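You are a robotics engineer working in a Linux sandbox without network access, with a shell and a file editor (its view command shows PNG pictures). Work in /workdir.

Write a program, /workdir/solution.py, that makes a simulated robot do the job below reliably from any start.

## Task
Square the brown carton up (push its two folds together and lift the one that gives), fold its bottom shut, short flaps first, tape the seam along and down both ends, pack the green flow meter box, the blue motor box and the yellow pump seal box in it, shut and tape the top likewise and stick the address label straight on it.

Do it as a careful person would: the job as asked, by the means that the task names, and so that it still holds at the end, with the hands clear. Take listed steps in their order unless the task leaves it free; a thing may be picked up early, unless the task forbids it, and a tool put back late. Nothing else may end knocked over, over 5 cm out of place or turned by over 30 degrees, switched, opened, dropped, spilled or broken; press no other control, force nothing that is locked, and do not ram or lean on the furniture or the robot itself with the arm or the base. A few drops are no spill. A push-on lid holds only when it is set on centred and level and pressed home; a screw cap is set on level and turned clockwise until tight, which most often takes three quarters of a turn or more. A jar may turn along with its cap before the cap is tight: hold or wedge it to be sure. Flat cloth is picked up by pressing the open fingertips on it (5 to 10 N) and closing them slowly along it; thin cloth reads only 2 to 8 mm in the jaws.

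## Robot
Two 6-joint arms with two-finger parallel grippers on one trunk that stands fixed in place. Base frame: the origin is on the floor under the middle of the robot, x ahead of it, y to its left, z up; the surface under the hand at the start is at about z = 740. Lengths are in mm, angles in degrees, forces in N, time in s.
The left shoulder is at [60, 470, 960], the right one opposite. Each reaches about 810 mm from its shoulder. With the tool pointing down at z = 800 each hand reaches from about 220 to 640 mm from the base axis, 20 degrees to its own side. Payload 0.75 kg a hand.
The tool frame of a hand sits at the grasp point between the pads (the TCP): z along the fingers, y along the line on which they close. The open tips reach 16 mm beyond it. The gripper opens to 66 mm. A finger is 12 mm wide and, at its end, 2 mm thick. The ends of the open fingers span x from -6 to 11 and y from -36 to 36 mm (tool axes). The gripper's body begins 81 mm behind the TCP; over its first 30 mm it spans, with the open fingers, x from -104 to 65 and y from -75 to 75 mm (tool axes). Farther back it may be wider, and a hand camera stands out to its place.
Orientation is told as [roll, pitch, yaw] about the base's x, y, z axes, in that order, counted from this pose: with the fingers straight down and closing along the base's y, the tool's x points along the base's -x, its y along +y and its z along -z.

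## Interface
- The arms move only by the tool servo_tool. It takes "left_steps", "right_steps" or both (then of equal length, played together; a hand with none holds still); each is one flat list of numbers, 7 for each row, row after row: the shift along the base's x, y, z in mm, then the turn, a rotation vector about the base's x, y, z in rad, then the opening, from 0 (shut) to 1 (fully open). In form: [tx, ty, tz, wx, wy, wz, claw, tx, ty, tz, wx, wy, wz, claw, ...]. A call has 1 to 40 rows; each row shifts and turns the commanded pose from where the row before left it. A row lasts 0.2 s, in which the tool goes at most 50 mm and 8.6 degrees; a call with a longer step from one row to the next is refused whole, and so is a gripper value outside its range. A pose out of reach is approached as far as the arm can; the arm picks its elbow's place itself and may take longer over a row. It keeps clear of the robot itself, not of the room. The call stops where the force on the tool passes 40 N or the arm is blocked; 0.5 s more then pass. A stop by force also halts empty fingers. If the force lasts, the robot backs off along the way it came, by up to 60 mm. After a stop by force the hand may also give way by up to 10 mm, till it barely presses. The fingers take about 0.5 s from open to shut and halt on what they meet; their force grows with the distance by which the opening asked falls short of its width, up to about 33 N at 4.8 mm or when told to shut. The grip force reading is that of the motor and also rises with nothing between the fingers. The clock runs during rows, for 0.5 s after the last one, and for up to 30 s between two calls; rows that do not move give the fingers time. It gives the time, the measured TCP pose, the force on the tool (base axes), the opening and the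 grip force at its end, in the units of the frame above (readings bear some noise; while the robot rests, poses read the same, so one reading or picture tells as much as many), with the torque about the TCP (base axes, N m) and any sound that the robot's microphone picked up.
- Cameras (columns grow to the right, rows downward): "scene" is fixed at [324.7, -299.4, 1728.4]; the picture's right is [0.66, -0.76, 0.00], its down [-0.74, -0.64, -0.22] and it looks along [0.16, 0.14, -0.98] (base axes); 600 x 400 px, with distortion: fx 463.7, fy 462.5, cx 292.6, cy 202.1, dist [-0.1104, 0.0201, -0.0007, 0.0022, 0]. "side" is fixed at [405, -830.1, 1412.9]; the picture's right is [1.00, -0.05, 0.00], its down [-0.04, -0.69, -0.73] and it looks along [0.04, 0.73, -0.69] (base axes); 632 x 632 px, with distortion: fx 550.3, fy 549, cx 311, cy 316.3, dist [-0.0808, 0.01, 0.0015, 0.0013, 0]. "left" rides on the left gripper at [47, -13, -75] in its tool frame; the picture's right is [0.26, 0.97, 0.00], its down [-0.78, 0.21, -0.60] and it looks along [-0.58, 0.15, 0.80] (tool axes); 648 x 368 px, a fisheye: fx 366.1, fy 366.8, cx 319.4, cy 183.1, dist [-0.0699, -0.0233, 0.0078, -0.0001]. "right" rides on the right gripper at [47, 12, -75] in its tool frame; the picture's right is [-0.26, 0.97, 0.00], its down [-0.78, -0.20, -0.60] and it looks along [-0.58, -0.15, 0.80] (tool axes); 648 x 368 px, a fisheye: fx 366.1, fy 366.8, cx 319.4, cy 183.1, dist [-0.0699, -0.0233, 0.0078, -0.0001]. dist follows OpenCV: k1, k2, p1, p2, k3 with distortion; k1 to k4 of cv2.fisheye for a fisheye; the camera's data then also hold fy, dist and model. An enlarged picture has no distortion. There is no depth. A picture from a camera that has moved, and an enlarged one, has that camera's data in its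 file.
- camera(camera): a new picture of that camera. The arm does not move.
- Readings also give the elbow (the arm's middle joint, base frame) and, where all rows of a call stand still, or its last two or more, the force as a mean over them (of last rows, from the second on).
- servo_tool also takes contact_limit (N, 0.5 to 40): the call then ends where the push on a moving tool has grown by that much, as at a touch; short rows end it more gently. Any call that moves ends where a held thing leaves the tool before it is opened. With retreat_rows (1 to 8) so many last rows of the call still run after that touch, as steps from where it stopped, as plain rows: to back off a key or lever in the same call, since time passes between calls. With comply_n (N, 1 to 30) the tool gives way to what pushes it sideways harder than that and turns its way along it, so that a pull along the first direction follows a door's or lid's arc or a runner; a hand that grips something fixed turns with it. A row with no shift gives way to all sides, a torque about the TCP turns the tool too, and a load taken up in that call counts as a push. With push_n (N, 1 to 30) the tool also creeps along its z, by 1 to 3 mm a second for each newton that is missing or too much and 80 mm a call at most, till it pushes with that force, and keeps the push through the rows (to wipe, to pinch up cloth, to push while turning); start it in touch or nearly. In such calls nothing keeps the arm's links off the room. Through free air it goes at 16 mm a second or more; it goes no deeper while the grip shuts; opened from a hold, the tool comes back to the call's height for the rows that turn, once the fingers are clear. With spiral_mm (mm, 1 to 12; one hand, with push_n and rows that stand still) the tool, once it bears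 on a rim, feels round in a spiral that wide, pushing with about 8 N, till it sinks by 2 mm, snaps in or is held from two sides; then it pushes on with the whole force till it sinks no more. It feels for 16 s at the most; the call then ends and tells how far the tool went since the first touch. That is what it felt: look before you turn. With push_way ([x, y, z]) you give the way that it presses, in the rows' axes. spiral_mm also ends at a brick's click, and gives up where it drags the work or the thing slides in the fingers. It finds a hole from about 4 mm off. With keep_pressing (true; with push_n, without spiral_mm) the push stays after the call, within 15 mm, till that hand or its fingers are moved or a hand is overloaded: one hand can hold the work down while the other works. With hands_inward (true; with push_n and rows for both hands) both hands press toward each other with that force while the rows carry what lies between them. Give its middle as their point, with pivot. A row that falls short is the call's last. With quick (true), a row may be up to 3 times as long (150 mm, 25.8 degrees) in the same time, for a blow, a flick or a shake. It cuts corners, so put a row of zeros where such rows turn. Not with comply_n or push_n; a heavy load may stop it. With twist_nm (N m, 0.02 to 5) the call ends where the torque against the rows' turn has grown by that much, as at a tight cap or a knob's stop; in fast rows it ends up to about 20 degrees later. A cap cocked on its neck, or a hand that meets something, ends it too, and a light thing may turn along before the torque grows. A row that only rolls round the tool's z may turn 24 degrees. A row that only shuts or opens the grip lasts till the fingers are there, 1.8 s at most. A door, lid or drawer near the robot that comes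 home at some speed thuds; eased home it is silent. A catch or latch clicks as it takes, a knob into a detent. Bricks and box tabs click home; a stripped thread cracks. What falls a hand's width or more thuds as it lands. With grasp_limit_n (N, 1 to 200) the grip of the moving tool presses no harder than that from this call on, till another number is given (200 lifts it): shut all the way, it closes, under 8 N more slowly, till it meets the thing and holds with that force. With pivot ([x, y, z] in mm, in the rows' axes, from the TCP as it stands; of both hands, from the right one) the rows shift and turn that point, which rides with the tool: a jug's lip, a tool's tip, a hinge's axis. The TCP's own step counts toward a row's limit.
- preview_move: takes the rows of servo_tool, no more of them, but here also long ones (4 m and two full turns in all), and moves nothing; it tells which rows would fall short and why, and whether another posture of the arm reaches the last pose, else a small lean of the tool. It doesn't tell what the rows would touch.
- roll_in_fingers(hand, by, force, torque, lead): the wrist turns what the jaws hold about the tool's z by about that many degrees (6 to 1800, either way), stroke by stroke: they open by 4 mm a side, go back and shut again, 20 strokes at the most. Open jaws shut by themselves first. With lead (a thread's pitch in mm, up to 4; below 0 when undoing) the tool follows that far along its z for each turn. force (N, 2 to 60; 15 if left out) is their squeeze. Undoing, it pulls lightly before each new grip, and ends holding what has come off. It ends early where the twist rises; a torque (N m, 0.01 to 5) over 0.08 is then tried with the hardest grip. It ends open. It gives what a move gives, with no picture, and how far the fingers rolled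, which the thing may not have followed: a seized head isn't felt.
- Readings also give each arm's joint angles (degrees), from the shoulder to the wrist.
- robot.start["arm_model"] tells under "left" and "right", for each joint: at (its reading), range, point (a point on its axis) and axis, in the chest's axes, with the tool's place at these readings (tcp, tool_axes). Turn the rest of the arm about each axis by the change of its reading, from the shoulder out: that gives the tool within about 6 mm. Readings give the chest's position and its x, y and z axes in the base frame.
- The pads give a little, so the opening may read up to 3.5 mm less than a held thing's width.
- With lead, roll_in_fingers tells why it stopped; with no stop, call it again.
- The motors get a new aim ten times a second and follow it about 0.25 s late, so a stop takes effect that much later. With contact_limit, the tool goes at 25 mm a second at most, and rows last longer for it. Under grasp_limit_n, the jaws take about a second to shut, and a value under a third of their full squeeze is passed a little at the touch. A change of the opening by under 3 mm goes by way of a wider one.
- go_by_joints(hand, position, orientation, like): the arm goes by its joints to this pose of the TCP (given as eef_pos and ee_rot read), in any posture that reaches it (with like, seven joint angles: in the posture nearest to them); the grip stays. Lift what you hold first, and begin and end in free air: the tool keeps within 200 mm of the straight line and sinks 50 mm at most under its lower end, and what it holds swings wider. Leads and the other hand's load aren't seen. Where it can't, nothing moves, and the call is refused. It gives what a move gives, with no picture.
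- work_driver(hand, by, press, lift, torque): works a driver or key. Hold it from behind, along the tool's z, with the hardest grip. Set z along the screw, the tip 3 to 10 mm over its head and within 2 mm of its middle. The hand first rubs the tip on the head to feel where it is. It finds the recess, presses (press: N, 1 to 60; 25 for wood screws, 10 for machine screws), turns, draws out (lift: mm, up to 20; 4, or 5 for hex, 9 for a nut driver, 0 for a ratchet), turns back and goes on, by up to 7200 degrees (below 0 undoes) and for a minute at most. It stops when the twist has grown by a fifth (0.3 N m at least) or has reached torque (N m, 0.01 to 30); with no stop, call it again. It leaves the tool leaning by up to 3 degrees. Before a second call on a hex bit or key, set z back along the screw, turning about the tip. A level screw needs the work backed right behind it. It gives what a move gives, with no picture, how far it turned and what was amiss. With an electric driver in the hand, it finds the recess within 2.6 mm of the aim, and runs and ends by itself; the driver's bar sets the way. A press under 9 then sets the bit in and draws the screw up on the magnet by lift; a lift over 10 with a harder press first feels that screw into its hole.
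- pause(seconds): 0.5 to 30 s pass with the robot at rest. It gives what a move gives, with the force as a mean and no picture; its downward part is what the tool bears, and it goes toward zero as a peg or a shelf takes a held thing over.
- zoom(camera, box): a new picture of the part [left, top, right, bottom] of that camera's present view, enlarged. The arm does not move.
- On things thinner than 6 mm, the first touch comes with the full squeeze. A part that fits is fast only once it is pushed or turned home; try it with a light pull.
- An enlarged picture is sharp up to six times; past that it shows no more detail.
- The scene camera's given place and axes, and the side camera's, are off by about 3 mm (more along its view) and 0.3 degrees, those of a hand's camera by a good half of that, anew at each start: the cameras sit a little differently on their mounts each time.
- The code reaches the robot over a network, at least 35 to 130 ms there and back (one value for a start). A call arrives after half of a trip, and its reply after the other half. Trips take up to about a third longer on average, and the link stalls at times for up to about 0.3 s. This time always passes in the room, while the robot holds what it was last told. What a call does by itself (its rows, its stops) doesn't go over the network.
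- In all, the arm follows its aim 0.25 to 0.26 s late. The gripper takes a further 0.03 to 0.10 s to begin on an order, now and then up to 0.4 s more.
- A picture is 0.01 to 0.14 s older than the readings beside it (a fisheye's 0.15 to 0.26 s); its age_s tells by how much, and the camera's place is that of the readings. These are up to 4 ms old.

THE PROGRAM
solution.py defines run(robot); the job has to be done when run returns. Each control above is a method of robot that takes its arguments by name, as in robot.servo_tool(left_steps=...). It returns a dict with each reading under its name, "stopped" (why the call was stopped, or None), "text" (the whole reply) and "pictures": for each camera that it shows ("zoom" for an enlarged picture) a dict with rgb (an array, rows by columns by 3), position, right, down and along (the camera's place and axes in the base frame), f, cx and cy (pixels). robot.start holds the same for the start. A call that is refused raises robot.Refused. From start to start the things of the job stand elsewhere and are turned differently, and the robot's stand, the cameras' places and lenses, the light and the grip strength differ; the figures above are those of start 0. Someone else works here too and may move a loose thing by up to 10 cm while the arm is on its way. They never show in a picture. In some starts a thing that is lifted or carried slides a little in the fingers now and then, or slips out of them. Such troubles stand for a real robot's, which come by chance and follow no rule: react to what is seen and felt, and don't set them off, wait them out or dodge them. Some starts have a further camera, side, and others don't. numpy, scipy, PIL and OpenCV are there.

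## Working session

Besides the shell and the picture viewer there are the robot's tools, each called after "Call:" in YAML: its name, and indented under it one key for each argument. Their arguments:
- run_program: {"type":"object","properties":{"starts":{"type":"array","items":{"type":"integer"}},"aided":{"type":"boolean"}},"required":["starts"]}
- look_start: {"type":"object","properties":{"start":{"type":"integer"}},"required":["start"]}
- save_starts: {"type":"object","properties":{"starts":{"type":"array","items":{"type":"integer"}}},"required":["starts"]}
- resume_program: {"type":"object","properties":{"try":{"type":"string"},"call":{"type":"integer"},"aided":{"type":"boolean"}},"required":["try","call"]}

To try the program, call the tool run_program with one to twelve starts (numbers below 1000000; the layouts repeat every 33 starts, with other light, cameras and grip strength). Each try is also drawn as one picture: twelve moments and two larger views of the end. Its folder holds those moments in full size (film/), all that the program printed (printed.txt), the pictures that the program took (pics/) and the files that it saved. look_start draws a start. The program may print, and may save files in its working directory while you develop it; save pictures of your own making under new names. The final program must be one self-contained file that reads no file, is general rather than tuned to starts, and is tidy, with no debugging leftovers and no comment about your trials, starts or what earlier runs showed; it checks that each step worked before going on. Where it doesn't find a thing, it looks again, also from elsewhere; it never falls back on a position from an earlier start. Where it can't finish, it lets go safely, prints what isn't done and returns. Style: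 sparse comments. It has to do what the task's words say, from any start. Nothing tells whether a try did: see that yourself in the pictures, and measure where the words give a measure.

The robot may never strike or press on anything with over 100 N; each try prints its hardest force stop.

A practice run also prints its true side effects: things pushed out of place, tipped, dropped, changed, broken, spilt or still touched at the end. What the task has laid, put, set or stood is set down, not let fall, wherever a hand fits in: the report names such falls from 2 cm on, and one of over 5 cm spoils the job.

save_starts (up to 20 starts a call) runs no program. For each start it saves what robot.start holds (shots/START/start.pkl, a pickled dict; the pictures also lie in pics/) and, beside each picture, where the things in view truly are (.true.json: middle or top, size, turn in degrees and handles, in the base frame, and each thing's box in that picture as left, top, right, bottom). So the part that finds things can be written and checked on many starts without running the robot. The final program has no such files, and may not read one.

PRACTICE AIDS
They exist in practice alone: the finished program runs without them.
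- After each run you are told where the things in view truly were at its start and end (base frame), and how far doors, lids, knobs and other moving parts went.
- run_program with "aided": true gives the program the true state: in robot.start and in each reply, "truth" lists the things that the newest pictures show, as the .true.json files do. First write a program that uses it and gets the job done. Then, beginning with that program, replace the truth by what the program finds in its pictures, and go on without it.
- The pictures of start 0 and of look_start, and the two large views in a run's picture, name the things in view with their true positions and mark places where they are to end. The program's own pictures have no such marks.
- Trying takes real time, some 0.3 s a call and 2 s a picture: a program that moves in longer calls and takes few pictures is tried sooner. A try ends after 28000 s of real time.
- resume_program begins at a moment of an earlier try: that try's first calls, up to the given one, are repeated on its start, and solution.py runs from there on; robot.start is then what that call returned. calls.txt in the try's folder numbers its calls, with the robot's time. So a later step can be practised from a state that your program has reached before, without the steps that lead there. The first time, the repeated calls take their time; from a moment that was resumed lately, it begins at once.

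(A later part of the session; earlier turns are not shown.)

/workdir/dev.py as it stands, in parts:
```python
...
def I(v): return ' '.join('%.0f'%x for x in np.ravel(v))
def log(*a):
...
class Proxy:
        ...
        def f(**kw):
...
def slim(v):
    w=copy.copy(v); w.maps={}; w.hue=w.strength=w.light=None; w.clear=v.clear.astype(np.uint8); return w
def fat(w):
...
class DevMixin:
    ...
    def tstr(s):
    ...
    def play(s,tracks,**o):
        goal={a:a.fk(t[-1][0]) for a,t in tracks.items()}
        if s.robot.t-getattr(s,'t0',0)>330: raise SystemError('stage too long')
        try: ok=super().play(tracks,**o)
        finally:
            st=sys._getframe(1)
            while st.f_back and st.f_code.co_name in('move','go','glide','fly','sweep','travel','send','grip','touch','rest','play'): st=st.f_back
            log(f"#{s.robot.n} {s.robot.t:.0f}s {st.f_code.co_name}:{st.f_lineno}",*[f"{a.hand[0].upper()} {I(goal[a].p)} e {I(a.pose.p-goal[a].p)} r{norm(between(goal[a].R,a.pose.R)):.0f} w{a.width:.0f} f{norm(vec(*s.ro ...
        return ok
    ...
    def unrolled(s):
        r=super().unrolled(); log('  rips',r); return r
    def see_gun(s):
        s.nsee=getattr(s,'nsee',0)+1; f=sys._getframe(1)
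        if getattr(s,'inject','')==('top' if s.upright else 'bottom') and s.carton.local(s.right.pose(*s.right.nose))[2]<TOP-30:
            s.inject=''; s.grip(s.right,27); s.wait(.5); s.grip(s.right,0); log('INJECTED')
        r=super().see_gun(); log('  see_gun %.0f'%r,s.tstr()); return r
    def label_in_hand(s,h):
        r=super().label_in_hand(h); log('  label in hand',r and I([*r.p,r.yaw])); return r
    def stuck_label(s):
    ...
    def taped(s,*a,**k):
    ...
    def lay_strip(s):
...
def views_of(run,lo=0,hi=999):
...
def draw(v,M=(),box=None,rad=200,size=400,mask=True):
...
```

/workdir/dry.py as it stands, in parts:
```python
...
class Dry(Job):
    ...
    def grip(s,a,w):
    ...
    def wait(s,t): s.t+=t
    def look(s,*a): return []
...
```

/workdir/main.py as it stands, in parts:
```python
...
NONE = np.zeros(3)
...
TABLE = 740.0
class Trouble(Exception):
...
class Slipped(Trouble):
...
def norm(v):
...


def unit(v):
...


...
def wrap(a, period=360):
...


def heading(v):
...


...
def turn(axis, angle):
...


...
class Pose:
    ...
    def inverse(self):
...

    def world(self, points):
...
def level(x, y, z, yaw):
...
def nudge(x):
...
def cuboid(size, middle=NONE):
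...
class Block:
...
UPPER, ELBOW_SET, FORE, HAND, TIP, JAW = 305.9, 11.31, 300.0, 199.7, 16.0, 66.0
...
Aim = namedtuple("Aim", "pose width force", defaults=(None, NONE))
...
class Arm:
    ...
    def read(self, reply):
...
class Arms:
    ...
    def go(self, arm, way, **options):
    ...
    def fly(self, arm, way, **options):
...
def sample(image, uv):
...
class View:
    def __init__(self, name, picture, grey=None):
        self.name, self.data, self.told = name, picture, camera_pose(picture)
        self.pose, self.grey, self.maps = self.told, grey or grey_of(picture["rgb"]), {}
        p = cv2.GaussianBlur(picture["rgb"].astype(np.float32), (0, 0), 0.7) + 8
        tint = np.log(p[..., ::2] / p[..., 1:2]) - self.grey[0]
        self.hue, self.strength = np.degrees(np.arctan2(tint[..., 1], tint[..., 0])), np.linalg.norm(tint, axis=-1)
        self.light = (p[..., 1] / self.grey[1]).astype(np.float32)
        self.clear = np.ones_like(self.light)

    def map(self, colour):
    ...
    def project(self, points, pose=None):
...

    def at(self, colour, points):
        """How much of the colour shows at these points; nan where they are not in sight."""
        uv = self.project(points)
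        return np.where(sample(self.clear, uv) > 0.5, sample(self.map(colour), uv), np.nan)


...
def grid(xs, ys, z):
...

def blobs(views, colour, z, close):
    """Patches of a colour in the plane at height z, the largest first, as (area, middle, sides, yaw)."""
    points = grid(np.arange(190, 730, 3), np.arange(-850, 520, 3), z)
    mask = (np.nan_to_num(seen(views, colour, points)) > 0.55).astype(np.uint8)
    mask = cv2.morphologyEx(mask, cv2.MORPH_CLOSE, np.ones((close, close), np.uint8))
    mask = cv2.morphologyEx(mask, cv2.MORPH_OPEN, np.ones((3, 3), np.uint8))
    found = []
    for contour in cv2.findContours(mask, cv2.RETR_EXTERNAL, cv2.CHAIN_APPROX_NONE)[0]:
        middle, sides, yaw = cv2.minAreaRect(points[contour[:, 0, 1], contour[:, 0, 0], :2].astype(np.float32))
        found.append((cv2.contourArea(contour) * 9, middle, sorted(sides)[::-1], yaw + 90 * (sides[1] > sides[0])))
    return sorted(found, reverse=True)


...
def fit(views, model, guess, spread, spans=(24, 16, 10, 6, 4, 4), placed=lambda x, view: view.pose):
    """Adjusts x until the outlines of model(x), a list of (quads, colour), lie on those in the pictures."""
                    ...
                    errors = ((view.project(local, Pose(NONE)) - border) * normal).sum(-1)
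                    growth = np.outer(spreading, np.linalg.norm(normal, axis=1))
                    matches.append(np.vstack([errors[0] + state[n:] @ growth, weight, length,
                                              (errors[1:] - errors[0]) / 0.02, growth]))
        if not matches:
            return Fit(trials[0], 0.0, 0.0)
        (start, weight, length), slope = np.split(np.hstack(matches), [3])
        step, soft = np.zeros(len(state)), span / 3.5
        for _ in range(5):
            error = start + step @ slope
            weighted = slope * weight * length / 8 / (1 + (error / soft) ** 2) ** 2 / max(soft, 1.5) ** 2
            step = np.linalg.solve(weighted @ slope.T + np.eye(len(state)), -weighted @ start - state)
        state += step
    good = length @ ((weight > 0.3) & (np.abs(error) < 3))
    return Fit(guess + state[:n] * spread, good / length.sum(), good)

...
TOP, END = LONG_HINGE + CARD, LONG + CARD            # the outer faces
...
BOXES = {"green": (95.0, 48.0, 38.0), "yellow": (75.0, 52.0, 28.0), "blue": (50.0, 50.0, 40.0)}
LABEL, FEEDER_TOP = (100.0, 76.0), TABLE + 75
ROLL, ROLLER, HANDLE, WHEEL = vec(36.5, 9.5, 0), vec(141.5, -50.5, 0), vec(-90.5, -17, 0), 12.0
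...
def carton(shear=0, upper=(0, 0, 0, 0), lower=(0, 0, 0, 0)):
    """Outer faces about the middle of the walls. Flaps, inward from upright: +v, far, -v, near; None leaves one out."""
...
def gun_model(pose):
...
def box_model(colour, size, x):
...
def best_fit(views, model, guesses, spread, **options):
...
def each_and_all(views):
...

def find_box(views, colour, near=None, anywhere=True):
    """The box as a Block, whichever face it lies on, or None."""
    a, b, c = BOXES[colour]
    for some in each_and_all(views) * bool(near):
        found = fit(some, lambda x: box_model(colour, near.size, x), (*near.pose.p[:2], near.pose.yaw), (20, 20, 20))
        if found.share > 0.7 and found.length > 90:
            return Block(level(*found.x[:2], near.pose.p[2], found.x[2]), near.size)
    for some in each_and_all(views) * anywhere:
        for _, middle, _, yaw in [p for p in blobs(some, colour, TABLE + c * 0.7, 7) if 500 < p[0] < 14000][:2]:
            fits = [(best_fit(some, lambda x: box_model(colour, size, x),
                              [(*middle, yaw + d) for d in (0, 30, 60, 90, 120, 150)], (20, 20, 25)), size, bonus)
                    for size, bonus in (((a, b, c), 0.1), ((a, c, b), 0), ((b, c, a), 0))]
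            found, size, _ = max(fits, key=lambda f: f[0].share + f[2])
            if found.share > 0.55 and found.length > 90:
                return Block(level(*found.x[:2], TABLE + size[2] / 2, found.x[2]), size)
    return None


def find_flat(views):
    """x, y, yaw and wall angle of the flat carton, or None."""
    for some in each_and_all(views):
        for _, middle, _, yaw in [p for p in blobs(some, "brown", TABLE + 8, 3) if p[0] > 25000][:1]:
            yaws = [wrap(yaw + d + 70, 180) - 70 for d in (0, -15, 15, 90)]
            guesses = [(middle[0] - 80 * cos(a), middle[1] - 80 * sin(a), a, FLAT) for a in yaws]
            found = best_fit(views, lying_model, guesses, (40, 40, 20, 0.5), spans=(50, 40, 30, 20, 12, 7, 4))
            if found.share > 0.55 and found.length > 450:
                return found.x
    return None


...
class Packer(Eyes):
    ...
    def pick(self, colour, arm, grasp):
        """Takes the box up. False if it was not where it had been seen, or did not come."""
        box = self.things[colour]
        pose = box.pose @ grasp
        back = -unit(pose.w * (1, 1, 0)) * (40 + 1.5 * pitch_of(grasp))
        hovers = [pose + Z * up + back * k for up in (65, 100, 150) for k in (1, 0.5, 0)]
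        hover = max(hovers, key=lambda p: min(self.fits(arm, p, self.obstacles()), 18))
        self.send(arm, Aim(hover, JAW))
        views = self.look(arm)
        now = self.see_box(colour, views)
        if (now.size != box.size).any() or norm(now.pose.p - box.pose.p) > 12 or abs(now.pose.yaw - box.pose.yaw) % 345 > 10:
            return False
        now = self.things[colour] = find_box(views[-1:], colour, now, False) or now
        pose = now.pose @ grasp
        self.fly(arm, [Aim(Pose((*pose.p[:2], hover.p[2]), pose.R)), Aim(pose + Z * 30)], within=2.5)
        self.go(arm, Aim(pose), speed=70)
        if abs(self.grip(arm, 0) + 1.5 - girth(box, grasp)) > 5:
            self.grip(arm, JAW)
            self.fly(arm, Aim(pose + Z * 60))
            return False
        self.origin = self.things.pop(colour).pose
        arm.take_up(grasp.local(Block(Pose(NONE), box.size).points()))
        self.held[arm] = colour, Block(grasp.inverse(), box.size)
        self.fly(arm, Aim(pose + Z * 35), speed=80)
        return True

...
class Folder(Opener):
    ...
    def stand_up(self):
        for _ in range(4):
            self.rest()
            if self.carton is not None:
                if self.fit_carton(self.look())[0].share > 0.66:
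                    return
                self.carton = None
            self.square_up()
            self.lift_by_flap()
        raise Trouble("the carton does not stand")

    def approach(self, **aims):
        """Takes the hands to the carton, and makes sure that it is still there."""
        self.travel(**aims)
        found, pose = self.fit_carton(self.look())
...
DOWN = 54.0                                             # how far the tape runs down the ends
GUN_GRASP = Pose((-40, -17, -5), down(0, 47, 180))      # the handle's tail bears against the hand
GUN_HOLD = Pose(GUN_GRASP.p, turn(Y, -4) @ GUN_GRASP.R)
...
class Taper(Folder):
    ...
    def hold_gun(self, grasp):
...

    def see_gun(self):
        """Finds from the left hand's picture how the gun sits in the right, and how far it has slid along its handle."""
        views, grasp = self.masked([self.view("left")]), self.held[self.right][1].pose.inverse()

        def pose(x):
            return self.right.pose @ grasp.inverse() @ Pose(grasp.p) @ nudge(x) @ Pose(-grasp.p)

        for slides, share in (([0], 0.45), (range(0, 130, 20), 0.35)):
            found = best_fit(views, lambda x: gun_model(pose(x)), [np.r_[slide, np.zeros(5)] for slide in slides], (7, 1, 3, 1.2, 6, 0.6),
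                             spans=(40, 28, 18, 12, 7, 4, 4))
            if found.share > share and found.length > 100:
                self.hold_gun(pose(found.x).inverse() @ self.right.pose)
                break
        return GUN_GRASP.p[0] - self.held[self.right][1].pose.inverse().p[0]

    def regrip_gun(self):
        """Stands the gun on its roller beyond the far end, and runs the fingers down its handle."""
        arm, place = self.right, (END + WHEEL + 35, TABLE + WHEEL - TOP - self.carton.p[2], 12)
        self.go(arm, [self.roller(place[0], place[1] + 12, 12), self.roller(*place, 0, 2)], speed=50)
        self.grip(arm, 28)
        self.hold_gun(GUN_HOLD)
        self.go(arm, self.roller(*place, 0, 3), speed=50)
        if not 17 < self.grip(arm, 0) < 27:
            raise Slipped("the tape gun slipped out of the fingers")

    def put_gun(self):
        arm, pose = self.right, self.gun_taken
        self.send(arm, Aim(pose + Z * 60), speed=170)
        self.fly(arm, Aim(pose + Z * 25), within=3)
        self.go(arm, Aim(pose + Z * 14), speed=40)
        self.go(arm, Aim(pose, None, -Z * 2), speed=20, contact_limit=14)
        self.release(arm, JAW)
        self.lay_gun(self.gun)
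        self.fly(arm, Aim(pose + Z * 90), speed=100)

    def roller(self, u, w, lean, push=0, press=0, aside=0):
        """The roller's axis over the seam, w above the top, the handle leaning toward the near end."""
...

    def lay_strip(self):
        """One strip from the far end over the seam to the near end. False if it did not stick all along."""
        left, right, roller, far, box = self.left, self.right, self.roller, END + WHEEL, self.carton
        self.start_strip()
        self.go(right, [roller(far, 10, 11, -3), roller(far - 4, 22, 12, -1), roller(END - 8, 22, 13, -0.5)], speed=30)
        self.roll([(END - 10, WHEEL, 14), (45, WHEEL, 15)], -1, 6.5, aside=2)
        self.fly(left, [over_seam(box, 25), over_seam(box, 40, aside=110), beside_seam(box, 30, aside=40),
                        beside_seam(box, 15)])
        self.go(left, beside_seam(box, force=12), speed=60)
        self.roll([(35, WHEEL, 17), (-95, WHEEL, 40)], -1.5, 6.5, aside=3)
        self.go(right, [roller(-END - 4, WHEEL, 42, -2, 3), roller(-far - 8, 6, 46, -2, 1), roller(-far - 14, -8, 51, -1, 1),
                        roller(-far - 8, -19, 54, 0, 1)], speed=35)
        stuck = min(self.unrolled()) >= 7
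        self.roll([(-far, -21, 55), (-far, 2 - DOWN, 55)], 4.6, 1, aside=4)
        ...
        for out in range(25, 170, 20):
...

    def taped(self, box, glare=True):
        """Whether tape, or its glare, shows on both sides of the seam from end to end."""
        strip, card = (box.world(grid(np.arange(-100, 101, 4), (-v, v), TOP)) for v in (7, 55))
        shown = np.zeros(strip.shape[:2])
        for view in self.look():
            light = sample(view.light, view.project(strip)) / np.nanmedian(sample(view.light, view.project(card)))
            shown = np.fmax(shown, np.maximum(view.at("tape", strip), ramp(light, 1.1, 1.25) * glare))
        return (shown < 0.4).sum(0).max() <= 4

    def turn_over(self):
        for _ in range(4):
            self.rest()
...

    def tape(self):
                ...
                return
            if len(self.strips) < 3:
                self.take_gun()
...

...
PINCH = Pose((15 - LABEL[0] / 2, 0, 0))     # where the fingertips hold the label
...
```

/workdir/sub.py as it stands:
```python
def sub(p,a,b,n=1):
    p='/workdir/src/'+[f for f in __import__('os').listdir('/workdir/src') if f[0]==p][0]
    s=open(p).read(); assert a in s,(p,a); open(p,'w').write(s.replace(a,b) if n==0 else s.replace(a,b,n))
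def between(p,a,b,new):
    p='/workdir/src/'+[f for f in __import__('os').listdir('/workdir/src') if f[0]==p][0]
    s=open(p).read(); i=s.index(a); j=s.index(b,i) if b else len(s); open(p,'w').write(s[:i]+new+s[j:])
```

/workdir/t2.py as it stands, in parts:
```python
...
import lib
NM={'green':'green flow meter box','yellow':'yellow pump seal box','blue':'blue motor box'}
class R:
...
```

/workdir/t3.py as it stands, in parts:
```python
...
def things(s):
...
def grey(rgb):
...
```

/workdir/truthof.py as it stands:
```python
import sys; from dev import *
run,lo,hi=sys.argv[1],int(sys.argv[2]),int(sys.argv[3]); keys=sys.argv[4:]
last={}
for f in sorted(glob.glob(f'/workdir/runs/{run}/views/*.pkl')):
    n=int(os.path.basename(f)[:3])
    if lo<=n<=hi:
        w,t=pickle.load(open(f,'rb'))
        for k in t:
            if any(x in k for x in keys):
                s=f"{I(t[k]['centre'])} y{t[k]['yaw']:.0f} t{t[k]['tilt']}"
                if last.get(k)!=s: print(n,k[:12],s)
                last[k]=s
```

```bash
cd /workdir; cat > ed3.py <<'E'
from sub import *
between('i','    def see_gun(self):','    def put_gun(self):','''    def see_gun(self):
        """Finds from the left hand's picture how the gun sits in the right. False if it does not show there."""
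        grasp = self.held[self.right][1].pose.inverse()

        def pose(x):
            return self.right.pose @ grasp.inverse() @ Pose(grasp.p) @ nudge(x) @ Pose(-grasp.p)

        found = fit([self.view("left")], lambda x: gun_model(pose(x)), np.zeros(6), (7, 1, 3, 1.2, 6, 0.6),
                    (40, 28, 18, 12, 7, 4, 4))
        if found.share > 0.35 and found.length > 120:
            self.hold_gun(pose(found.x).inverse() @ self.right.pose)
            return True
        return False

    def feel_gun(self):
        """With the roller on the carton, the hand's height tells how the gun sits in it."""
        gun = self.right.pose @ self.held[self.right][1].pose
        high = gun(*ROLLER)[2] - self.carton(0, 0, TOP + WHEEL)[2]
        self.hold_gun((gun - Z * np.clip(high, -12, 12)).inverse() @ self.right.pose)

    def regrip_gun(self):
        """Stands the gun on its roller beyond the far end, and runs the fingers down its handle."""
        arm, place = self.right, (END + WHEEL + 35, TABLE + WHEEL - TOP - self.carton.p[2], 12)
        self.hold_gun(GUN_HOLD)
        self.go(arm, self.roller(*place, 0, 2), speed=25, contact_limit=14)
        self.grip(arm, 28)
        self.go(arm, self.roller(*place, 0, 3), speed=50)
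        if not 17 < self.grip(arm, 0) < 27:
            raise Slipped("the tape gun slipped out of the fingers")
        self.fly(arm, self.roller(place[0], 20, 11))

''')
between('i','        for _ in range(4):\n            if self.see_gun() < 25:','    def lay_strip(self):','''        for _ in range(4):
            self.see_gun()
            self.fly(right, [roller(far + 28, -DOWN, 10), roller(far + 16, -DOWN, 10)], within=2.5)
            self.unrolled()
            self.roll([(far, -DOWN, 10), (far, -3, 10)], -4, aside=-2)
            if self.unrolled()[-1]:
                return
            self.fly(right, [Aim(right.goal + box.u * 20), roller(far + 30, 20, 11)], within=3)
            if not self.see_gun():
                self.regrip_gun()
        raise Trouble("the tape does not stick")

''')
sub('i','''        self.roll([(END - 10, WHEEL, 14), (45, WHEEL, 15)], -1, 6.5, aside=2)
''','''        self.roll([(END - 12, WHEEL, 14)], -1, 6.5, aside=2)
        self.feel_gun()
        self.roll([(END - 12, WHEEL, 14), (45, WHEEL, 15)], -1, 7, aside=2)
''')
sub('i','(-95, WHEEL, 40)], -1.5, 6.5, aside=3)','(-92, WHEEL, 40)], -1.5, 7, aside=3)')
between('i','    def taped(self','    def turn_over(self):','''    def taped(self, box, glare=True):
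        """Whether both sides of the seam are redder than the card, or glare, from end to end."""
        strip, card = (box.world(grid(np.arange(-100, 101, 4), (-v, v), TOP)) for v in (7, 55))
        shown = np.zeros(strip.shape[:2])
        for view in self.look():
            red, light = (view.of(image, strip) - np.nanmedian(view.of(image, card))
                          for image in (view.redness, np.log(view.light)))
            shown = np.fmax(shown, red / 0.2 + np.maximum(light, 0) / 0.3 * glare)
        return (shown < 0.45).sum(0).max() <= 4

''')
sub('i','''        for _ in range(4):
            if self.gun_home:''','''        for _ in range(5):
            if self.gun_home:''')
sub('i','if len(self.strips) < 3:','if len(self.strips) < 4:')
sub('c','''        self.light = (p[..., 1] / self.grey[1]).astype(np.float32)
''','''        self.redness, self.light = tint[..., 0].astype(np.float32), (p[..., 1] / self.grey[1]).astype(np.float32)
''')
sub('c','''    def at(self, colour, points):
        """How much of the colour shows at these points; nan where they are not in sight."""
        uv = self.project(points)
        return np.where(sample(self.clear, uv) > 0.5, sample(self.map(colour), uv), np.nan)
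''','''    def of(self, image, points):
        """The image's values at these points; nan where they are not in sight."""
        uv = self.project(points)
        return np.where(sample(self.clear, uv) > 0.5, sample(image, uv), np.nan)

    def at(self, colour, points):
        return self.of(self.map(colour), points)
''')
E
./py ed3.py && ./mk; sed -i 's/w.hue=w.strength=w.light=None/w.hue=w.strength=w.light=w.redness=None/' dev.py
python3 - <<'E'
s=open('/workdir/dev.py').read()
a=s.index("    def see_gun(s):"); b=s.index("    def label_in_hand")
s=s[:a]+'''    def see_gun(s):
        r=super().see_gun(); log('  see_gun',r,'%.0f'%(GUN_GRASP.p[0]-s.held[s.right][1].pose.inverse().p[0]),s.tstr()); return r
    def roll(s,*a,**k):
        if getattr(s,'inject','')==('top' if s.upright else 'bottom'):
            s.inject=''; s.grip(s.right,27); s.wait(.5); s.grip(s.right,0); log('INJECTED')
        return super().roll(*a,**k)
'''+s[b:]
s=s.replace("'grip','touch','rest','play')","'grip','touch','rest','play') or st.f_code.co_filename.endswith('dev.py')")
open('/workdir/dev.py','w').write(s)
E
head -12 runs/081_start16/log.txt | cut -c1-200; ls runs/081_start16/views | head -8; ./py truthof.py 16 2>&1 | head -20
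```

```text
#1 4s survey:2081 L 318 590 1044 e -1 -2 -3 r0 w66 f8 | R 318 -590 1044 e 2 0 1 r0 w66 f7 | c 486 -295 746 y-101 t0 
#4 8s search:863 R 509 -266 1077 e 0 -1 -3 r0 w66 f16 | c 486 -295 746 y-101 t0 lw=2 
#6 11s search:863 R 357 -361 1000 e 0 2 2 r0 w66 f7 | c 486 -295 746 y-101 t0 lw=2 
#9 23s search:863 R 281 -174 997 e -2 -2 -3 r0 w66 f7 | c 486 -295 746 y-101 t0 lw=2 
#11 32s search:867 R 318 -590 1044 e -2 4 3 r1 w66 f5 | c 486 -295 746 y-101 t0 
#14 36s search:863 L 262 87 1013 e 0 2 -2 r0 w66 f5 | c 486 -295 746 y-101 t0 
#16 39s search:863 L 509 -23 1000 e 2 1 4 r0 w66 f17 | c 486 -295 746 y-101 t0 lw=2 
#18 48s search:863 L 268 90 1014 e -4 -0 -1 r0 w66 f10 | c 486 -295 746 y-101 t0 
#20 55s search:867 L 318 590 1044 e 1 -1 2 r0 w66 f5 | c 486 -295 746 y-101 t0 
TROUBLE Trouble('cannot find the carton') survey:2082 search:873
#27 60s search:863 R 509 -266 1077 e 1 1 3 r0 w66 f17 | c 486 -295 746 y-101 t0 lw=2 
#29 63s search:863 R 357 -361 1000 e -2 -4 -3 r0 w66 f6 | c 486 -295 746 y-101 t0 lw=2 
002_scene.pkl
003_side.pkl
005_right.pkl
007_right.pkl
010_right.pkl
012_scene.pkl
013_side.pkl
015_left.pkl
Traceback (most recent call last):
  File "/workdir/truthof.py", line 2, in <module>
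    run,lo,hi=sys.argv[1],int(sys.argv[2]),int(sys.argv[3]); keys=sys.argv[4:]
                              ~~~~~~~~^^^
IndexError: list index out of range
```

```bash
cd /workdir; cat > t52.py <<'E'
from dev import *
V,T=views_of('081_start16',0,4)
ims=[]
for v in V[:2]:
    print(v.name,v.n,v.grey,unit(v.pose.p-(430,-200,TABLE))[2],[(int(a),I(m),I(s),int(y)) for a,m,s,y in blobs([v],'brown',TABLE+8,3)[:3]],find_flat([v]))
    ims+=[draw(v,[],(480,-220,740),330,500),cv2.cvtColor(draw(type('o',(),dict(data={**v.data,'rgb':(np.dstack([v.map('brown')]*3)*255).astype(np.uint8)},project=v.project,pose=v.pose,clear=v.clear)),[],(480,-220,740),330,500,False),cv2.COLOR_BGR2RGB)]
cv2.imwrite('v/a.png',np.vstack([np.hstack(ims[:2]),np.hstack(ims[2:])]))
E
./py t52.py
```

```text
scene 2 (array([-0.02,  0.02]), np.float64(125.0)) 0.46095710921998456 [(125473, '488 -397', '637 325', 92), (162, '280 136', '27 6', 90), (72, '280 185', '12 6', 90)] None
side 3 (array([-0.02,  0.02]), np.float64(128.0)) 0.9799554751086812 [(108612, '475 -365', '510 266', 79), (283, '616 -584', '21 18', 90)] None
```

View /workdir/v/a.png

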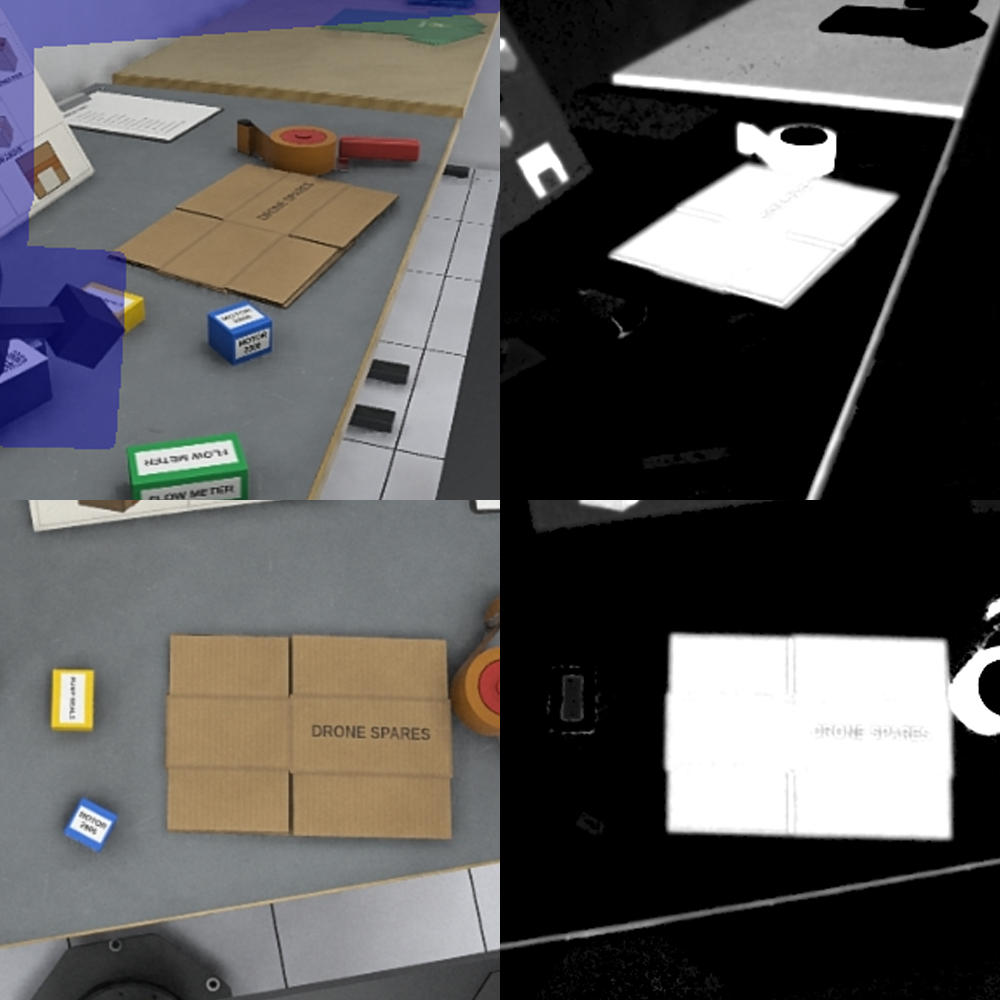

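```bash
cd /workdir; cat > ed3.py <<'E'
from sub import *
sub('d','''        for _, middle, _, yaw in [p for p in blobs(some, "brown", TABLE + 8, 3) if p[0] > 25000][:1]:
''','''        patches = [p for narrow in (3, 25) for p in blobs(some, "brown", TABLE + 8, 3, narrow)[:1] if p[0] > 25000]
        for _, middle, _, yaw in patches:
''')
sub('c','def blobs(views, colour, z, close):','def blobs(views, colour, z, close, narrow=3):')
sub('c','cv2.MORPH_OPEN, np.ones((3, 3), np.uint8))','cv2.MORPH_OPEN, np.ones((narrow, narrow), np.uint8))')
E
./py ed3.py && ./mk; ./py t52.py; ls shots | wc -l; sed -n '/MARK flip/,$p' runs/081_start7/log.txt | cut -c1-170 | head -70
```

```text
scene 2 (array([-0.02,  0.02]), np.float64(125.0)) 0.46095710921998456 [(125473, '488 -397', '637 325', 92), (162, '280 136', '27 6', 90), (72, '280 185', '12 6', 90)] [ 501.27 -213.53 -100.99    2.  ]
side 3 (array([-0.02,  0.02]), np.float64(128.0)) 0.9799554751086812 [(108612, '475 -365', '510 266', 79), (283, '616 -584', '21 18', 90)] [ 502.82 -220.04 -101.19    2.28]
53
MARK flip 317 t 511
  fit finder 0.81 2273 397 -126 -31 0 4 1 2 4 0.3s | C 436 -56 792 y-30
#320 517s approach:1590 L 426 -79 978 e -1 0 1 r1 w0 f17 | R 369 -173 978 e -1 -1 -5 r0 w0 f2 | c 394 -126 792 y-30 t90 bb=90 fb=90 lb=90 lw=91 
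  fit approach 0.79 995 398 -125 -31 1 4 0 0 3 0.3s | c 394 -126 792 y-30 t90 bb=90 fb=90 lb=90 lw=91
#323 519s splay:1704 L 425 -81 923 e 3 1 2 r0 w0 f5 | R 370 -171 923 e 1 1 2 r0 w0 f4 | c 394 -126 792 y-30 t90 bb=90 fb=90 lw=91 rb=90 
#324 520s splay:1704 L 425 -81 923 e 2 0 1 r0 w0 f20 | c 394 -126 792 y-30 t90 bb=90 fb=90 lw=91 rb=90 
#325 520s splay:1706 L 431 -71 923 e -3 -2 0 r0 w0 f20 F 1 1 0 | R 364 -182 923 e -1 -1 1 r1 w0 f10 F -1 -1 0 | c 394 -126 792 y-30 t90 bb=90 bt=-2 fb=90 ft=-5 lb=90 lw=9
#326 522s splay:1706 L 440 -56 921 e -2 0 -1 r0 w0 f16 F 2 3 -2 | R 355 -196 921 e -1 -1 1 r0 w0 f11 F -2 -3 -2 | c 394 -126 792 y-30 t90 bb=90 bt=-14 fb=90 ft=-19 lb=90 
#327 522s splay:1706 L 451 -38 914 e -1 2 -5 r1 w0 f14 F 2 3 -3 | R 344 -214 913 e -1 -2 1 r0 w0 f10 F -2 -3 -3 | c 394 -126 792 y-30 t90 bb=90 bt=-31 fb=90 ft=-38 lb=90 
#328 524s splay:1706 L 460 -22 901 e -2 1 -5 r1 w0 f13 F 2 3 -3 | R 335 -230 900 e -1 -1 2 r1 w0 f12 F -2 -3 -3 | c 394 -126 792 y-30 t90 bb=90 bt=-46 fb=90 ft=-53 lb=90 
#329 524s splay:1706 L 464 -16 892 e -3 0 -5 r1 w0 f8 F 1 2 -3 | R 331 -237 891 e 0 1 4 r1 w0 f9 F -1 -2 -3 | c 394 -126 792 y-30 t90 bb=90 bt=-54 fb=90 ft=-62 lb=90 lw=9
#330 526s splay:1707 L 441 -56 978 e 0 0 -5 r1 w0 f6 | R 355 -197 978 e 1 -0 1 r1 w0 f6 | c 394 -126 792 y-31 t90 bb=90 bt=-25 fb=90 ft=-29 lw=91 rb=90 
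#331 531s settle:1598 L 318 590 1044 e -3 -1 4 r1 w0 f8 | R 318 -590 1044 e -2 2 2 r0 w0 f4 | C 437 -57 792 y-31 bt=-25 
  fit finder 0.78 2137 397 -126 -31 1 -27 1 -25 2 0.4s | C 437 -57 792 y-31 bt=-25
#336 540s pick:1085 L 401 141 843 e -1 -0 -0 r0 w66 f12 | C 437 -57 792 y-31 bb=90 fb=90 ft=-29 lb=90 lw=91 rb=90 
#340 542s pick:1092 L 336 110 808 e 0 2 1 r0 w66 f4 | c 394 -126 792 y-31 t90 bb=90 bt=-25 fb=90 ft=-29 lb=90 lw=91 rb=90 
#341 543s pick:1093 L 336 110 778 e -1 0 0 r0 w66 f3 | c 394 -126 792 y-31 t90 bb=90 fb=90 ft=-29 lb=90 lw=91 rb=90 
#342 544s pick:1094 L 336 110 778 e -1 0 0 r0 w48 f5 | c 394 -126 792 y-31 t90 bb=90 fb=90 ft=-29 lb=90 lw=91 rb=90 
#343 546s pick:1101 L 336 110 813 e -0 2 -1 r0 w48 f6 | c 394 -126 792 y-31 t90 bb=90 bt=-25 fb=90 ft=-29 lb=90 lw=91 rb=90 
#344 548s put:1107 L 444 85 813 e 1 -1 2 r0 w48 f3 | C 437 -57 792 y-31 bb=90 fb=90 ft=-29 lb=90 lw=91 rb=90 
#345 548s put:1108 L 444 85 813 e -1 0 1 r0 w48 f6 | C 437 -57 792 y-31 bb=90 fb=90 ft=-29 lb=90 lw=91 rb=90 
#346 550s put:1109 L 444 85 778 e -1 1 0 r0 w48 f10 F 0 0 -2 | C 437 -57 792 y-31 bb=90 fb=90 ft=-29 lb=90 lw=91 rb=90 
#347 552s release:1115 L 444 85 778 e -2 2 1 r1 w66 f8 F 0 0 -2 | C 437 -57 792 y-31 bb=90 fb=90 ft=-29 lb=90 lw=91 rb=90 
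#348 553s put:1112 L 444 85 838 e 1 1 -3 r1 w66 f5 | C 437 -57 792 y-31 bb=90 fb=90 ft=-29 lb=90 lw=91 rb=90 
#349 558s carry:1134 L 318 590 1044 e -4 -1 2 r1 w66 f8 | C 437 -57 792 y-31 bt=-25 
#352 562s pick:1085 L 362 402 852 e 2 2 -2 r0 w66 f5 | C 437 -57 792 y-31 bt=-25 
#356 564s pick:1092 L 418 381 817 e -2 -1 1 r0 w66 f3 | C 437 -57 792 y-31 bt=-25 ft=-29 
#357 565s pick:1093 L 418 381 787 e -1 -1 -1 r0 w66 f5 | C 437 -57 792 y-31 bt=-25 ft=-29 
#358 566s pick:1094 L 418 381 787 e -1 0 -1 r0 w48 f7 | C 437 -57 792 y-31 bt=-25 ft=-29 
#359 568s pick:1095 L 418 381 787 e -1 -1 -1 r0 w66 f1 | C 437 -57 792 y-31 bt=-25 ft=-29 
#360 569s pick:1096 L 418 381 847 e 1 -1 3 r0 w66 f7 | C 437 -57 792 y-31 bt=-25 ft=-29 
#361 571s carry:1134 L 318 590 1044 e -1 -1 1 r1 w66 f6 | C 437 -57 792 y-31 bt=-25 
#364 575s pick:1085 L 361 402 852 e -1 1 -5 r1 w66 f5 | C 437 -57 792 y-31 bt=-25 
#368 577s pick:1092 L 417 380 817 e 0 0 2 r0 w66 f6 | C 437 -57 792 y-31 bt=-25 ft=-29 
#369 578s pick:1093 L 417 380 787 e -1 -1 1 r0 w66 f4 | C 437 -57 792 y-31 bt=-25 ft=-29 
#370 579s pick:1094 L 417 380 787 e -1 -1 1 r0 w48 f5 | C 437 -57 792 y-31 bt=-25 ft=-29 
#371 581s pick:1095 L 417 380 787 e -2 -1 1 r0 w66 f2 | C 437 -57 792 y-31 bt=-25 ft=-29 
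#372 582s pick:1096 L 417 380 847 e 0 -0 1 r0 w66 f5 | C 437 -57 792 y-31 bt=-25 ft=-29 
#373 584s carry:1134 L 318 590 1044 e 1 0 1 r0 w66 f5 | C 437 -57 792 y-31 bt=-25 
#376 588s pick:1085 L 360 402 852 e -3 2 -3 r1 w66 f5 | C 437 -57 792 y-31 bt=-25 
#380 590s pick:1092 L 417 380 817 e -1 -1 2 r0 w66 f5 | C 437 -57 792 y-31 bt=-25 ft=-29 
#381 591s pick:1092 L 417 380 817 e -1 -1 -1 r0 w66 f3 | C 437 -57 792 y-31 bt=-25 ft=-29 
#382 592s pick:1093 L 417 380 787 e 0 -1 2 r0 w66 f5 | C 437 -57 792 y-31 bt=-25 ft=-29 
#383 594s pick:1094 L 417 380 787 e 0 -0 1 r0 w48 f4 | C 437 -57 792 y-31 bt=-25 ft=-29 
#384 595s pick:1095 L 417 380 787 e -0 -1 1 r0 w66 f2 | C 437 -57 792 y-31 bt=-25 ft=-29 
#385 596s pick:1096 L 417 380 847 e 3 -0 3 r1 w66 f6 | C 437 -57 792 y-31 bt=-25 ft=-29 
#386 599s carry:1134 L 318 590 1044 e -1 1 -0 r0 w66 f3 | C 437 -57 792 y-31 bt=-25 
#389 602s pick:1085 L 361 401 852 e -4 -1 -5 r1 w66 f5 | C 437 -57 792 y-31 bt=-25 
#393 604s pick:1092 L 417 379 817 e 1 -1 2 r0 w66 f4 | C 437 -57 792 y-31 bt=-25 ft=-29 
#394 605s pick:1092 L 417 379 817 e 0 1 -1 r0 w66 f3 | C 437 -57 792 y-31 bt=-25 ft=-29 
#395 606s pick:1093 L 417 379 787 e -1 0 1 r0 w66 f5 | C 437 -57 792 y-31 bt=-25 ft=-29 
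#396 608s pick:1094 L 417 379 787 e -1 -0 -0 r0 w48 f5 | C 437 -57 792 y-31 bt=-25 ft=-29 
#397 610s pick:1095 L 417 379 787 e -1 -1 -1 r0 w66 f2 | C 437 -57 792 y-31 bt=-25 ft=-29 
#398 611s pick:1096 L 417 379 847 e 1 0 2 r1 w66 f7 | C 437 -57 792 y-31 bt=-25 ft=-29 
#399 613s carry:1134 L 318 590 1044 e -0 1 1 r0 w66 f6 | C 437 -57 792 y-31 bt=-25 
#402 617s pick:1085 L 359 401 852 e -2 -0 -4 r1 w66 f5 | C 437 -57 792 y-31 bt=-25 
#406 619s pick:1092 L 417 379 817 e -1 -2 2 r0 w66 f4 | C 437 -57 792 y-31 bt=-25 ft=-29 
#407 620s pick:1092 L 417 379 817 e -1 -1 -0 r0 w66 f7 | C 437 -57 792 y-31 bt=-25 ft=-29 
#408 621s pick:1093 L 417 379 787 e 0 -0 2 r0 w66 f5 | C 437 -57 792 y-31 bt=-25 ft=-29 
#409 622s pick:1094 L 417 379 787 e 1 1 1 r1 w48 f6 | C 437 -57 792 y-31 bt=-25 ft=-29 
#410 624s pick:1095 L 417 379 787 e 1 -0 2 r1 w66 f2 | C 437 -57 792 y-31 bt=-25 ft=-29 
#411 625s pick:1096 L 417 379 847 e 3 1 3 r1 w66 f6 | C 437 -57 792 y-31 bt=-25 ft=-29 
#412 628s carry:1134 L 318 590 1044 e -4 -0 -0 r0 w66 f6 | C 437 -57 792 y-31 bt=-25 
#415 631s pick:1085 L 362 402 852 e 3 0 -2 r1 w66 f5 | C 437 -57 792 y-31 bt=-25 
#419 633s pick:1092 L 420 388 817 e -1 1 1 r0 w66 f4 | C 437 -57 792 y-31 bt=-25 ft=-29 
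#420 634s pick:1093 L 420 388 787 e 3 -0 9 r1 w66 f26 | C 437 -57 792 y-31 bt=-25 ft=-29 
#421 636s pick:1094 L 420 388 787 e 6 -6 9 r2 w0 f17 | C 437 -57 792 y-31 bt=-25 ft=-29 
#422 637s pick:1095 L 420 388 787 e 9 3 9 r2 w65 f16 | C 437 -57 792 y-31 bt=-25 ft=-29 
#423 638s pick:1096 L 420 388 847 e 2 -0 2 r0 w66 f6 | C 437 -57 792 y-31 bt=-25 ft=-29 
#424 641s carry:1134 L 318 590 1044 e -3 -2 -0 r0 w66 f6 | C 437 -57 792 y-31 bt=-25 
```

```bash
cd /workdir; cat > t53.py <<'E'
from dev import *
V,T=views_of('081_start7',0,356)
g=T['green flow meter box']; print(g)
ims=[]
def sizes(some,x):
    a,b,c=BOXES['green']
    return ' '.join('%.2f/%.0f'%(f.share,f.length) for size in ((a,b,c),(a,c,b),(b,c,a)) for f in [fit(some,lambda x: box_model('green',size,x),x,(20,20,20))])
x=(*g['centre'][:2],g['yaw'])
for v in V:
    uv=v.project(np.array([g['centre']],float))[0]; h,w=v.light.shape
    if 0<uv[0]<w and 0<uv[1]<h and (v.n<60 or v.n>345):
        print(v.n,v.name,I(uv),sizes([v],x))
        ims.append(draw(v,box_model('green',BOXES['green'],x),g['centre'],90,260)); cv2.putText(ims[-1],f'{v.n}{v.name}',(5,20),0,.6,(0,0,255),2)
ims=ims[:6]+ims[-6:]
cv2.imwrite('v/a.png',np.vstack([np.hstack((ims+[ims[0]*0]*6)[i:i+6]) for i in range(0,len(ims),6)]))
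E
./py t53.py
```

```text
{'name': 'green flow meter box', 'centre': [415.0, 381.0, 759.0], 'size': [95.0, 48.0, 38.0], 'yaw': -19.0, 'tilt': 0, 'foot_top_z': [740.0, 778.0]}
2 scene 294 303 0.85/688 0.78/555 0.65/264
3 side 371 173 0.73/419 0.88/493 0.25/116
4 scene 294 303 0.85/693 0.78/556 0.64/264
5 side 371 173 0.73/419 0.88/493 0.25/116
9 right 484 117 0.00/0 0.00/0 0.00/0
21 right 187 63 0.97/520 0.74/404 0.18/101
24 left 6 53 1.00/218 0.73/157 0.75/130
33 left 5 186 0.00/0 0.00/0 0.00/0
36 scene 294 303 0.87/703 0.78/556 0.64/264
37 side 371 173 0.73/419 0.88/493 0.25/116
38 scene 294 303 0.85/688 0.78/556 0.65/264
39 side 371 173 0.73/419 0.88/493 0.25/116
40 scene 295 301 0.85/688 0.63/465 0.65/264
41 side 370 172 0.73/419 0.88/491 0.25/116
42 scene 295 301 0.85/688 0.64/465 0.66/264
43 side 370 172 0.73/419 0.88/491 0.25/116
44 scene 295 301 0.85/688 0.64/465 0.66/264
45 side 370 172 0.73/417 0.88/493 0.25/116
46 scene 295 301 0.85/688 0.64/464 0.66/264
47 side 370 172 0.73/417 0.88/493 0.25/116
49 scene 295 301 0.85/688 0.64/464 0.66/264
50 side 370 172 0.73/419 0.88/491 0.25/116
51 scene 295 301 0.84/683 0.63/465 0.66/264
52 side 370 172 0.73/417 0.88/493 0.25/116
53 scene 295 301 0.85/688 0.64/465 0.66/264
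54 side 370 172 0.73/419 0.88/491 0.25/116
56 scene 295 301 0.86/693 0.64/465 0.65/264
57 side 370 172 0.73/417 0.89/493 0.25/116
350 scene 295 301 0.85/688 0.64/465 0.66/264
351 side 370 172 0.73/419 0.88/493 0.25/116
353 scene 295 301 0.84/166 0.79/115 0.00/0
354 side 370 172 0.74/422 0.89/497 0.26/116
355 left 288 105 1.00/498 0.47/220 0.37/161
```

View /workdir/v/a.png

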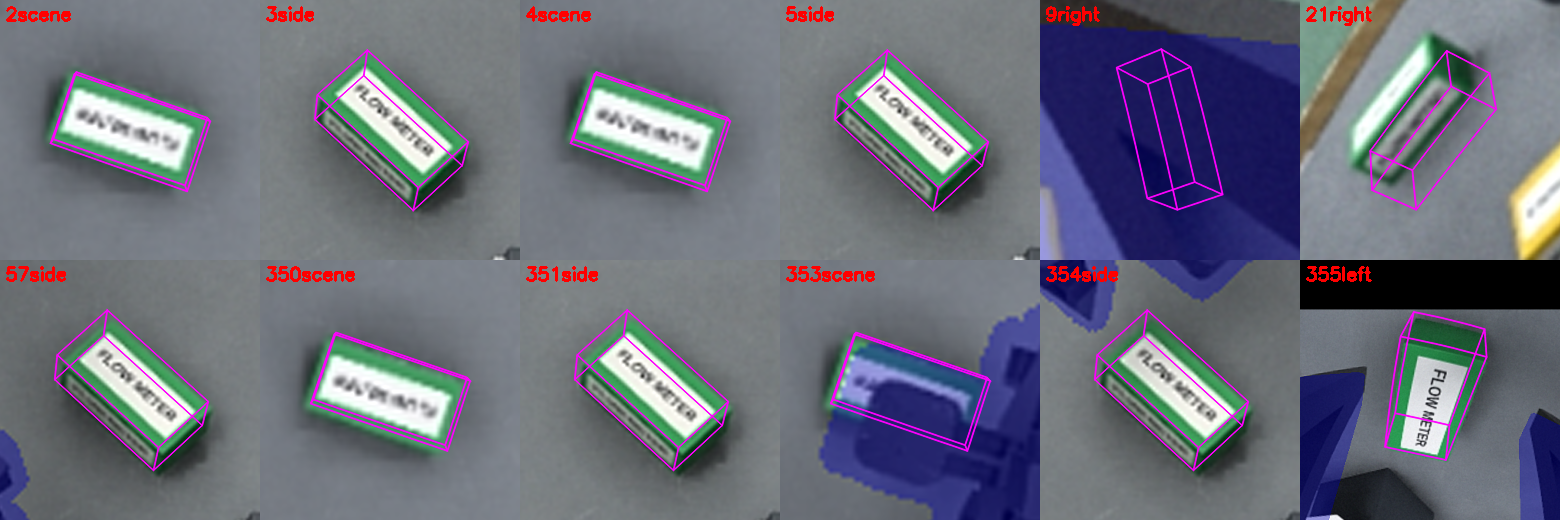

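```bash
cd /workdir; cat > ed3.py <<'E'
from sub import *
between('d','def find_box(','def find_flat(','''def fit_box(views, colour, guesses, likely):
    """The box on whichever face fits best, and its fit."""
    a, b, c = BOXES[colour]
    fits = [(best_fit(views, lambda x: box_model(colour, size, x), guesses, (20, 20, 25)), size)
            for size in ((a, b, c), (a, c, b), (b, c, a))]
    found, size = max(fits, key=lambda f: f[0].share + 0.2 * (f[1] == tuple(likely)))
    return Block(level(*found.x[:2], TABLE + size[2] / 2, found.x[2]), size), found


def find_box(views, colour, near=None):
    """The box as a Block, or None."""
    for some in each_and_all(views) * bool(near):
        found = fit(some, lambda x: box_model(colour, near.size, x), (*near.pose.p[:2], near.pose.yaw), (20, 20, 20))
        if found.share > 0.7 and found.length > 90:
            return Block(level(*found.x[:2], near.pose.p[2], found.x[2]), near.size)
    for some in each_and_all(views):
        for _, middle, _, yaw in [p for p in blobs(some, colour, TABLE + 25, 7) if 500 < p[0] < 14000][:2]:
            box, found = fit_box(some, colour, [(*middle, yaw + d) for d in range(0, 180, 30)], BOXES[colour])
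            if found.share > 0.55 and found.length > 90:
                return box
    return None


''')
sub('f','''        if (now.size != box.size).any() or norm(now.pose.p - box.pose.p) > 12 or abs(now.pose.yaw - box.pose.yaw) % 345 > 10:
            return False
        now = self.things[colour] = find_box(views[-1:], colour, now, False) or now
        pose''','''        close, found = fit_box(views[-1:], colour, [(*now.pose.p[:2], now.pose.yaw)], now.size)
        if found.share > 0.7 and found.length > 90:
            now = self.things[colour] = close
        if (now.size != box.size).any() or norm(now.pose.p - box.pose.p) > 14 or abs(wrap(now.pose.yaw - box.pose.yaw)) > 10:
            return False
        pose''')
E
./py ed3.py && ./mk; grep -n "find_box(" src/*.py; sed -n '/MARK tape2/,$p' runs/081_start19/log.txt | cut -c1-190 | head -18
cat > t54.py <<'E'
from dev import *
import re
ims=[]
for f in sorted(glob.glob('runs/081_start*/log.txt')):
    run=f.split('/')[1]; n=0
    for l in open(f):
        if l.startswith('#'): n=int(l.split()[0][1:])
        if l.startswith('  label in hand'):
            V,T=views_of(run,n+1,n+4); V=list({v.name:v for v in V}.values()); lab=[t for k,t in T.items() if 'label' in k and 'feeder' not in k][0]
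            left=V[0].est['left']; hold=V[0].est['held']['left'][1]
            pinch = level(*left(0,0,TIP), heading(left.w) - hold[0])
            def model(x):
                pose = pinch @ level(x[0], x[1], 0, x[2]) @ Pose(NONE, turn(Y, x[3])) @ PINCH.inverse()
                return [(pose.world(cuboid((*LABEL, 0))[:1]), "white")]
            F=[fit(s,model,(0,0,0,39),(6,8,10,4)) for s in (V,V[:1],V[1:])]
            print(run,l.strip(),hold,lab['centre'],lab['tilt'],*['%.2f/%.0f %s |'%(g.share,g.length,I(g.x)) for g in F])
            for v in V: ims.append(draw(v,model(F[0].x),lab['centre'],110,300)); cv2.putText(ims[-1],run,(5,20),0,.6,(0,0,255),2)
cv2.imwrite('v/a.png',np.vstack([np.hstack((ims+[ims[0]*0]*4)[i:i+4]) for i in range(0,len(ims),4)]))
E
./py t54.py
```

```text
src/d_things.py:95:def find_box(views, colour, near=None):
src/f_boxes.py:44:            return find_box(self.masked(some), colour, near)
src/k_job.py:15:        boxes = {colour: box for colour in BOXES for box in [find_box(self.steepest(views), colour)] if box}
src/k_job.py:25:        shifts = [norm(box.pose.p - (find_box(again, c, box) or box).pose.p) for c, box in boxes.items()]
MARK tape2 613 t 983
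  fit finder 0.88 2484 387 -121 -31 0 86 89 86 88 0.1s | C 426 -55 792 y-32
#618 989s take_label:1990 L 475 103 825 e -0 4 -7 r1 w26 f7 | c 384 -125 792 y-32 t90 bt=90 ft=90 lt=90 lw=90 rt=90 
#619 990s take_label:1991 L 483 90 825 e 4 -4 6 r1 w26 f10 | c 384 -125 792 y-32 t90 bt=90 ft=90 lt=90 lw=90 rt=90 
#620 991s take_label:1991 L 483 90 825 e -1 -1 -1 r1 w26 f4 | c 384 -125 792 y-32 t90 bt=90 ft=90 lt=90 lw=90 rt=90 
#621 992s take_label:1991 L 483 90 825 e -0 1 -0 r0 w26 f7 | c 384 -125 792 y-32 t90 bt=90 ft=90 lt=90 lw=90 rt=90 
#622 993s take_label:1992 L 499 65 821 e 1 -1 3 r1 w26 f11 | c 384 -125 792 y-32 t90 bt=90 ft=90 lt=90 lw=90 rt=90 
#623 995s take_label:1993 L 499 65 821 e 1 -2 2 r1 w4 f11 | c 384 -125 792 y-32 t90 bt=90 ft=90 lt=90 lw=90 rt=90 
#624 998s take_label:1996 L 453 136 846 e 1 2 0 r0 w0 f11 | c 384 -125 792 y-32 t90 LB 493 123 835 y-91 t22 
#625 999s take_label:1997 L 453 136 931 e 2 4 3 r1 w0 f7 | c 384 -125 792 y-32 t90 LB 494 127 916 y-90 t27 
#626 1002s stick_label:2062 L 376 -65 946 e -5 -3 -1 r1 w0 f13 | c 384 -125 792 y-32 t90 LB 395 -99 922 y-127 t36 
  fit finder 0.81 1935 388 -120 -31 0 90 89 86 89 0.0s | c 384 -125 792 y-32 t90 LB 395 -99 922 y-127 t36
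  label in hand None
#631 1004s release:1115 L 371 -68 945 e 0 -0 0 r0 w26 f9 | c 384 -125 792 y-32 t90 LB 393 -90 906 y-125 t41 
#632 1008s settle:1598 L 318 590 1044 e -0 -2 -0 r0 w26 f9 | C 426 -55 792 y-32 
  fit finder 0.86 2470 387 -121 -31 0 86 89 86 86 0.1s | C 426 -55 792 y-32
  stuck label None
#639 1014s search:863 L 384 119 1007 e 2 -1 -4 r1 w26 f3 | c 384 -125 792 y-32 t90 bt=90 ft=90 lt=90 lw=90 rt=90 
081_start1 label in hand -4 4 0 0 (0, 1) [395.0, -82.0, 919.0] 40 1.00/218 -4 4 0 37 | 0.00/0 0 0 0 39 | 1.00/218 -4 4 0 37 |
081_start12 label in hand -2 2 0 0 (0, 1) [384.0, -102.0, 920.0] 40 0.59/246 -2 2 -0 38 | 0.00/0 0 0 0 39 | 1.00/246 -2 2 -0 38 |
081_start15 label in hand -1 0 0 0 (0, 1) [400.0, -93.0, 915.0] 40 0.69/285 -1 0 0 37 | 0.70/140 1 7 -1 38 | 1.00/226 -1 0 0 37 |
081_start19 label in hand None (-60, -1) [395.0, -99.0, 922.0] 36 0.46/208 2 6 4 36 | 0.40/76 2 -4 13 37 | 0.60/147 3 6 3 38 |
```

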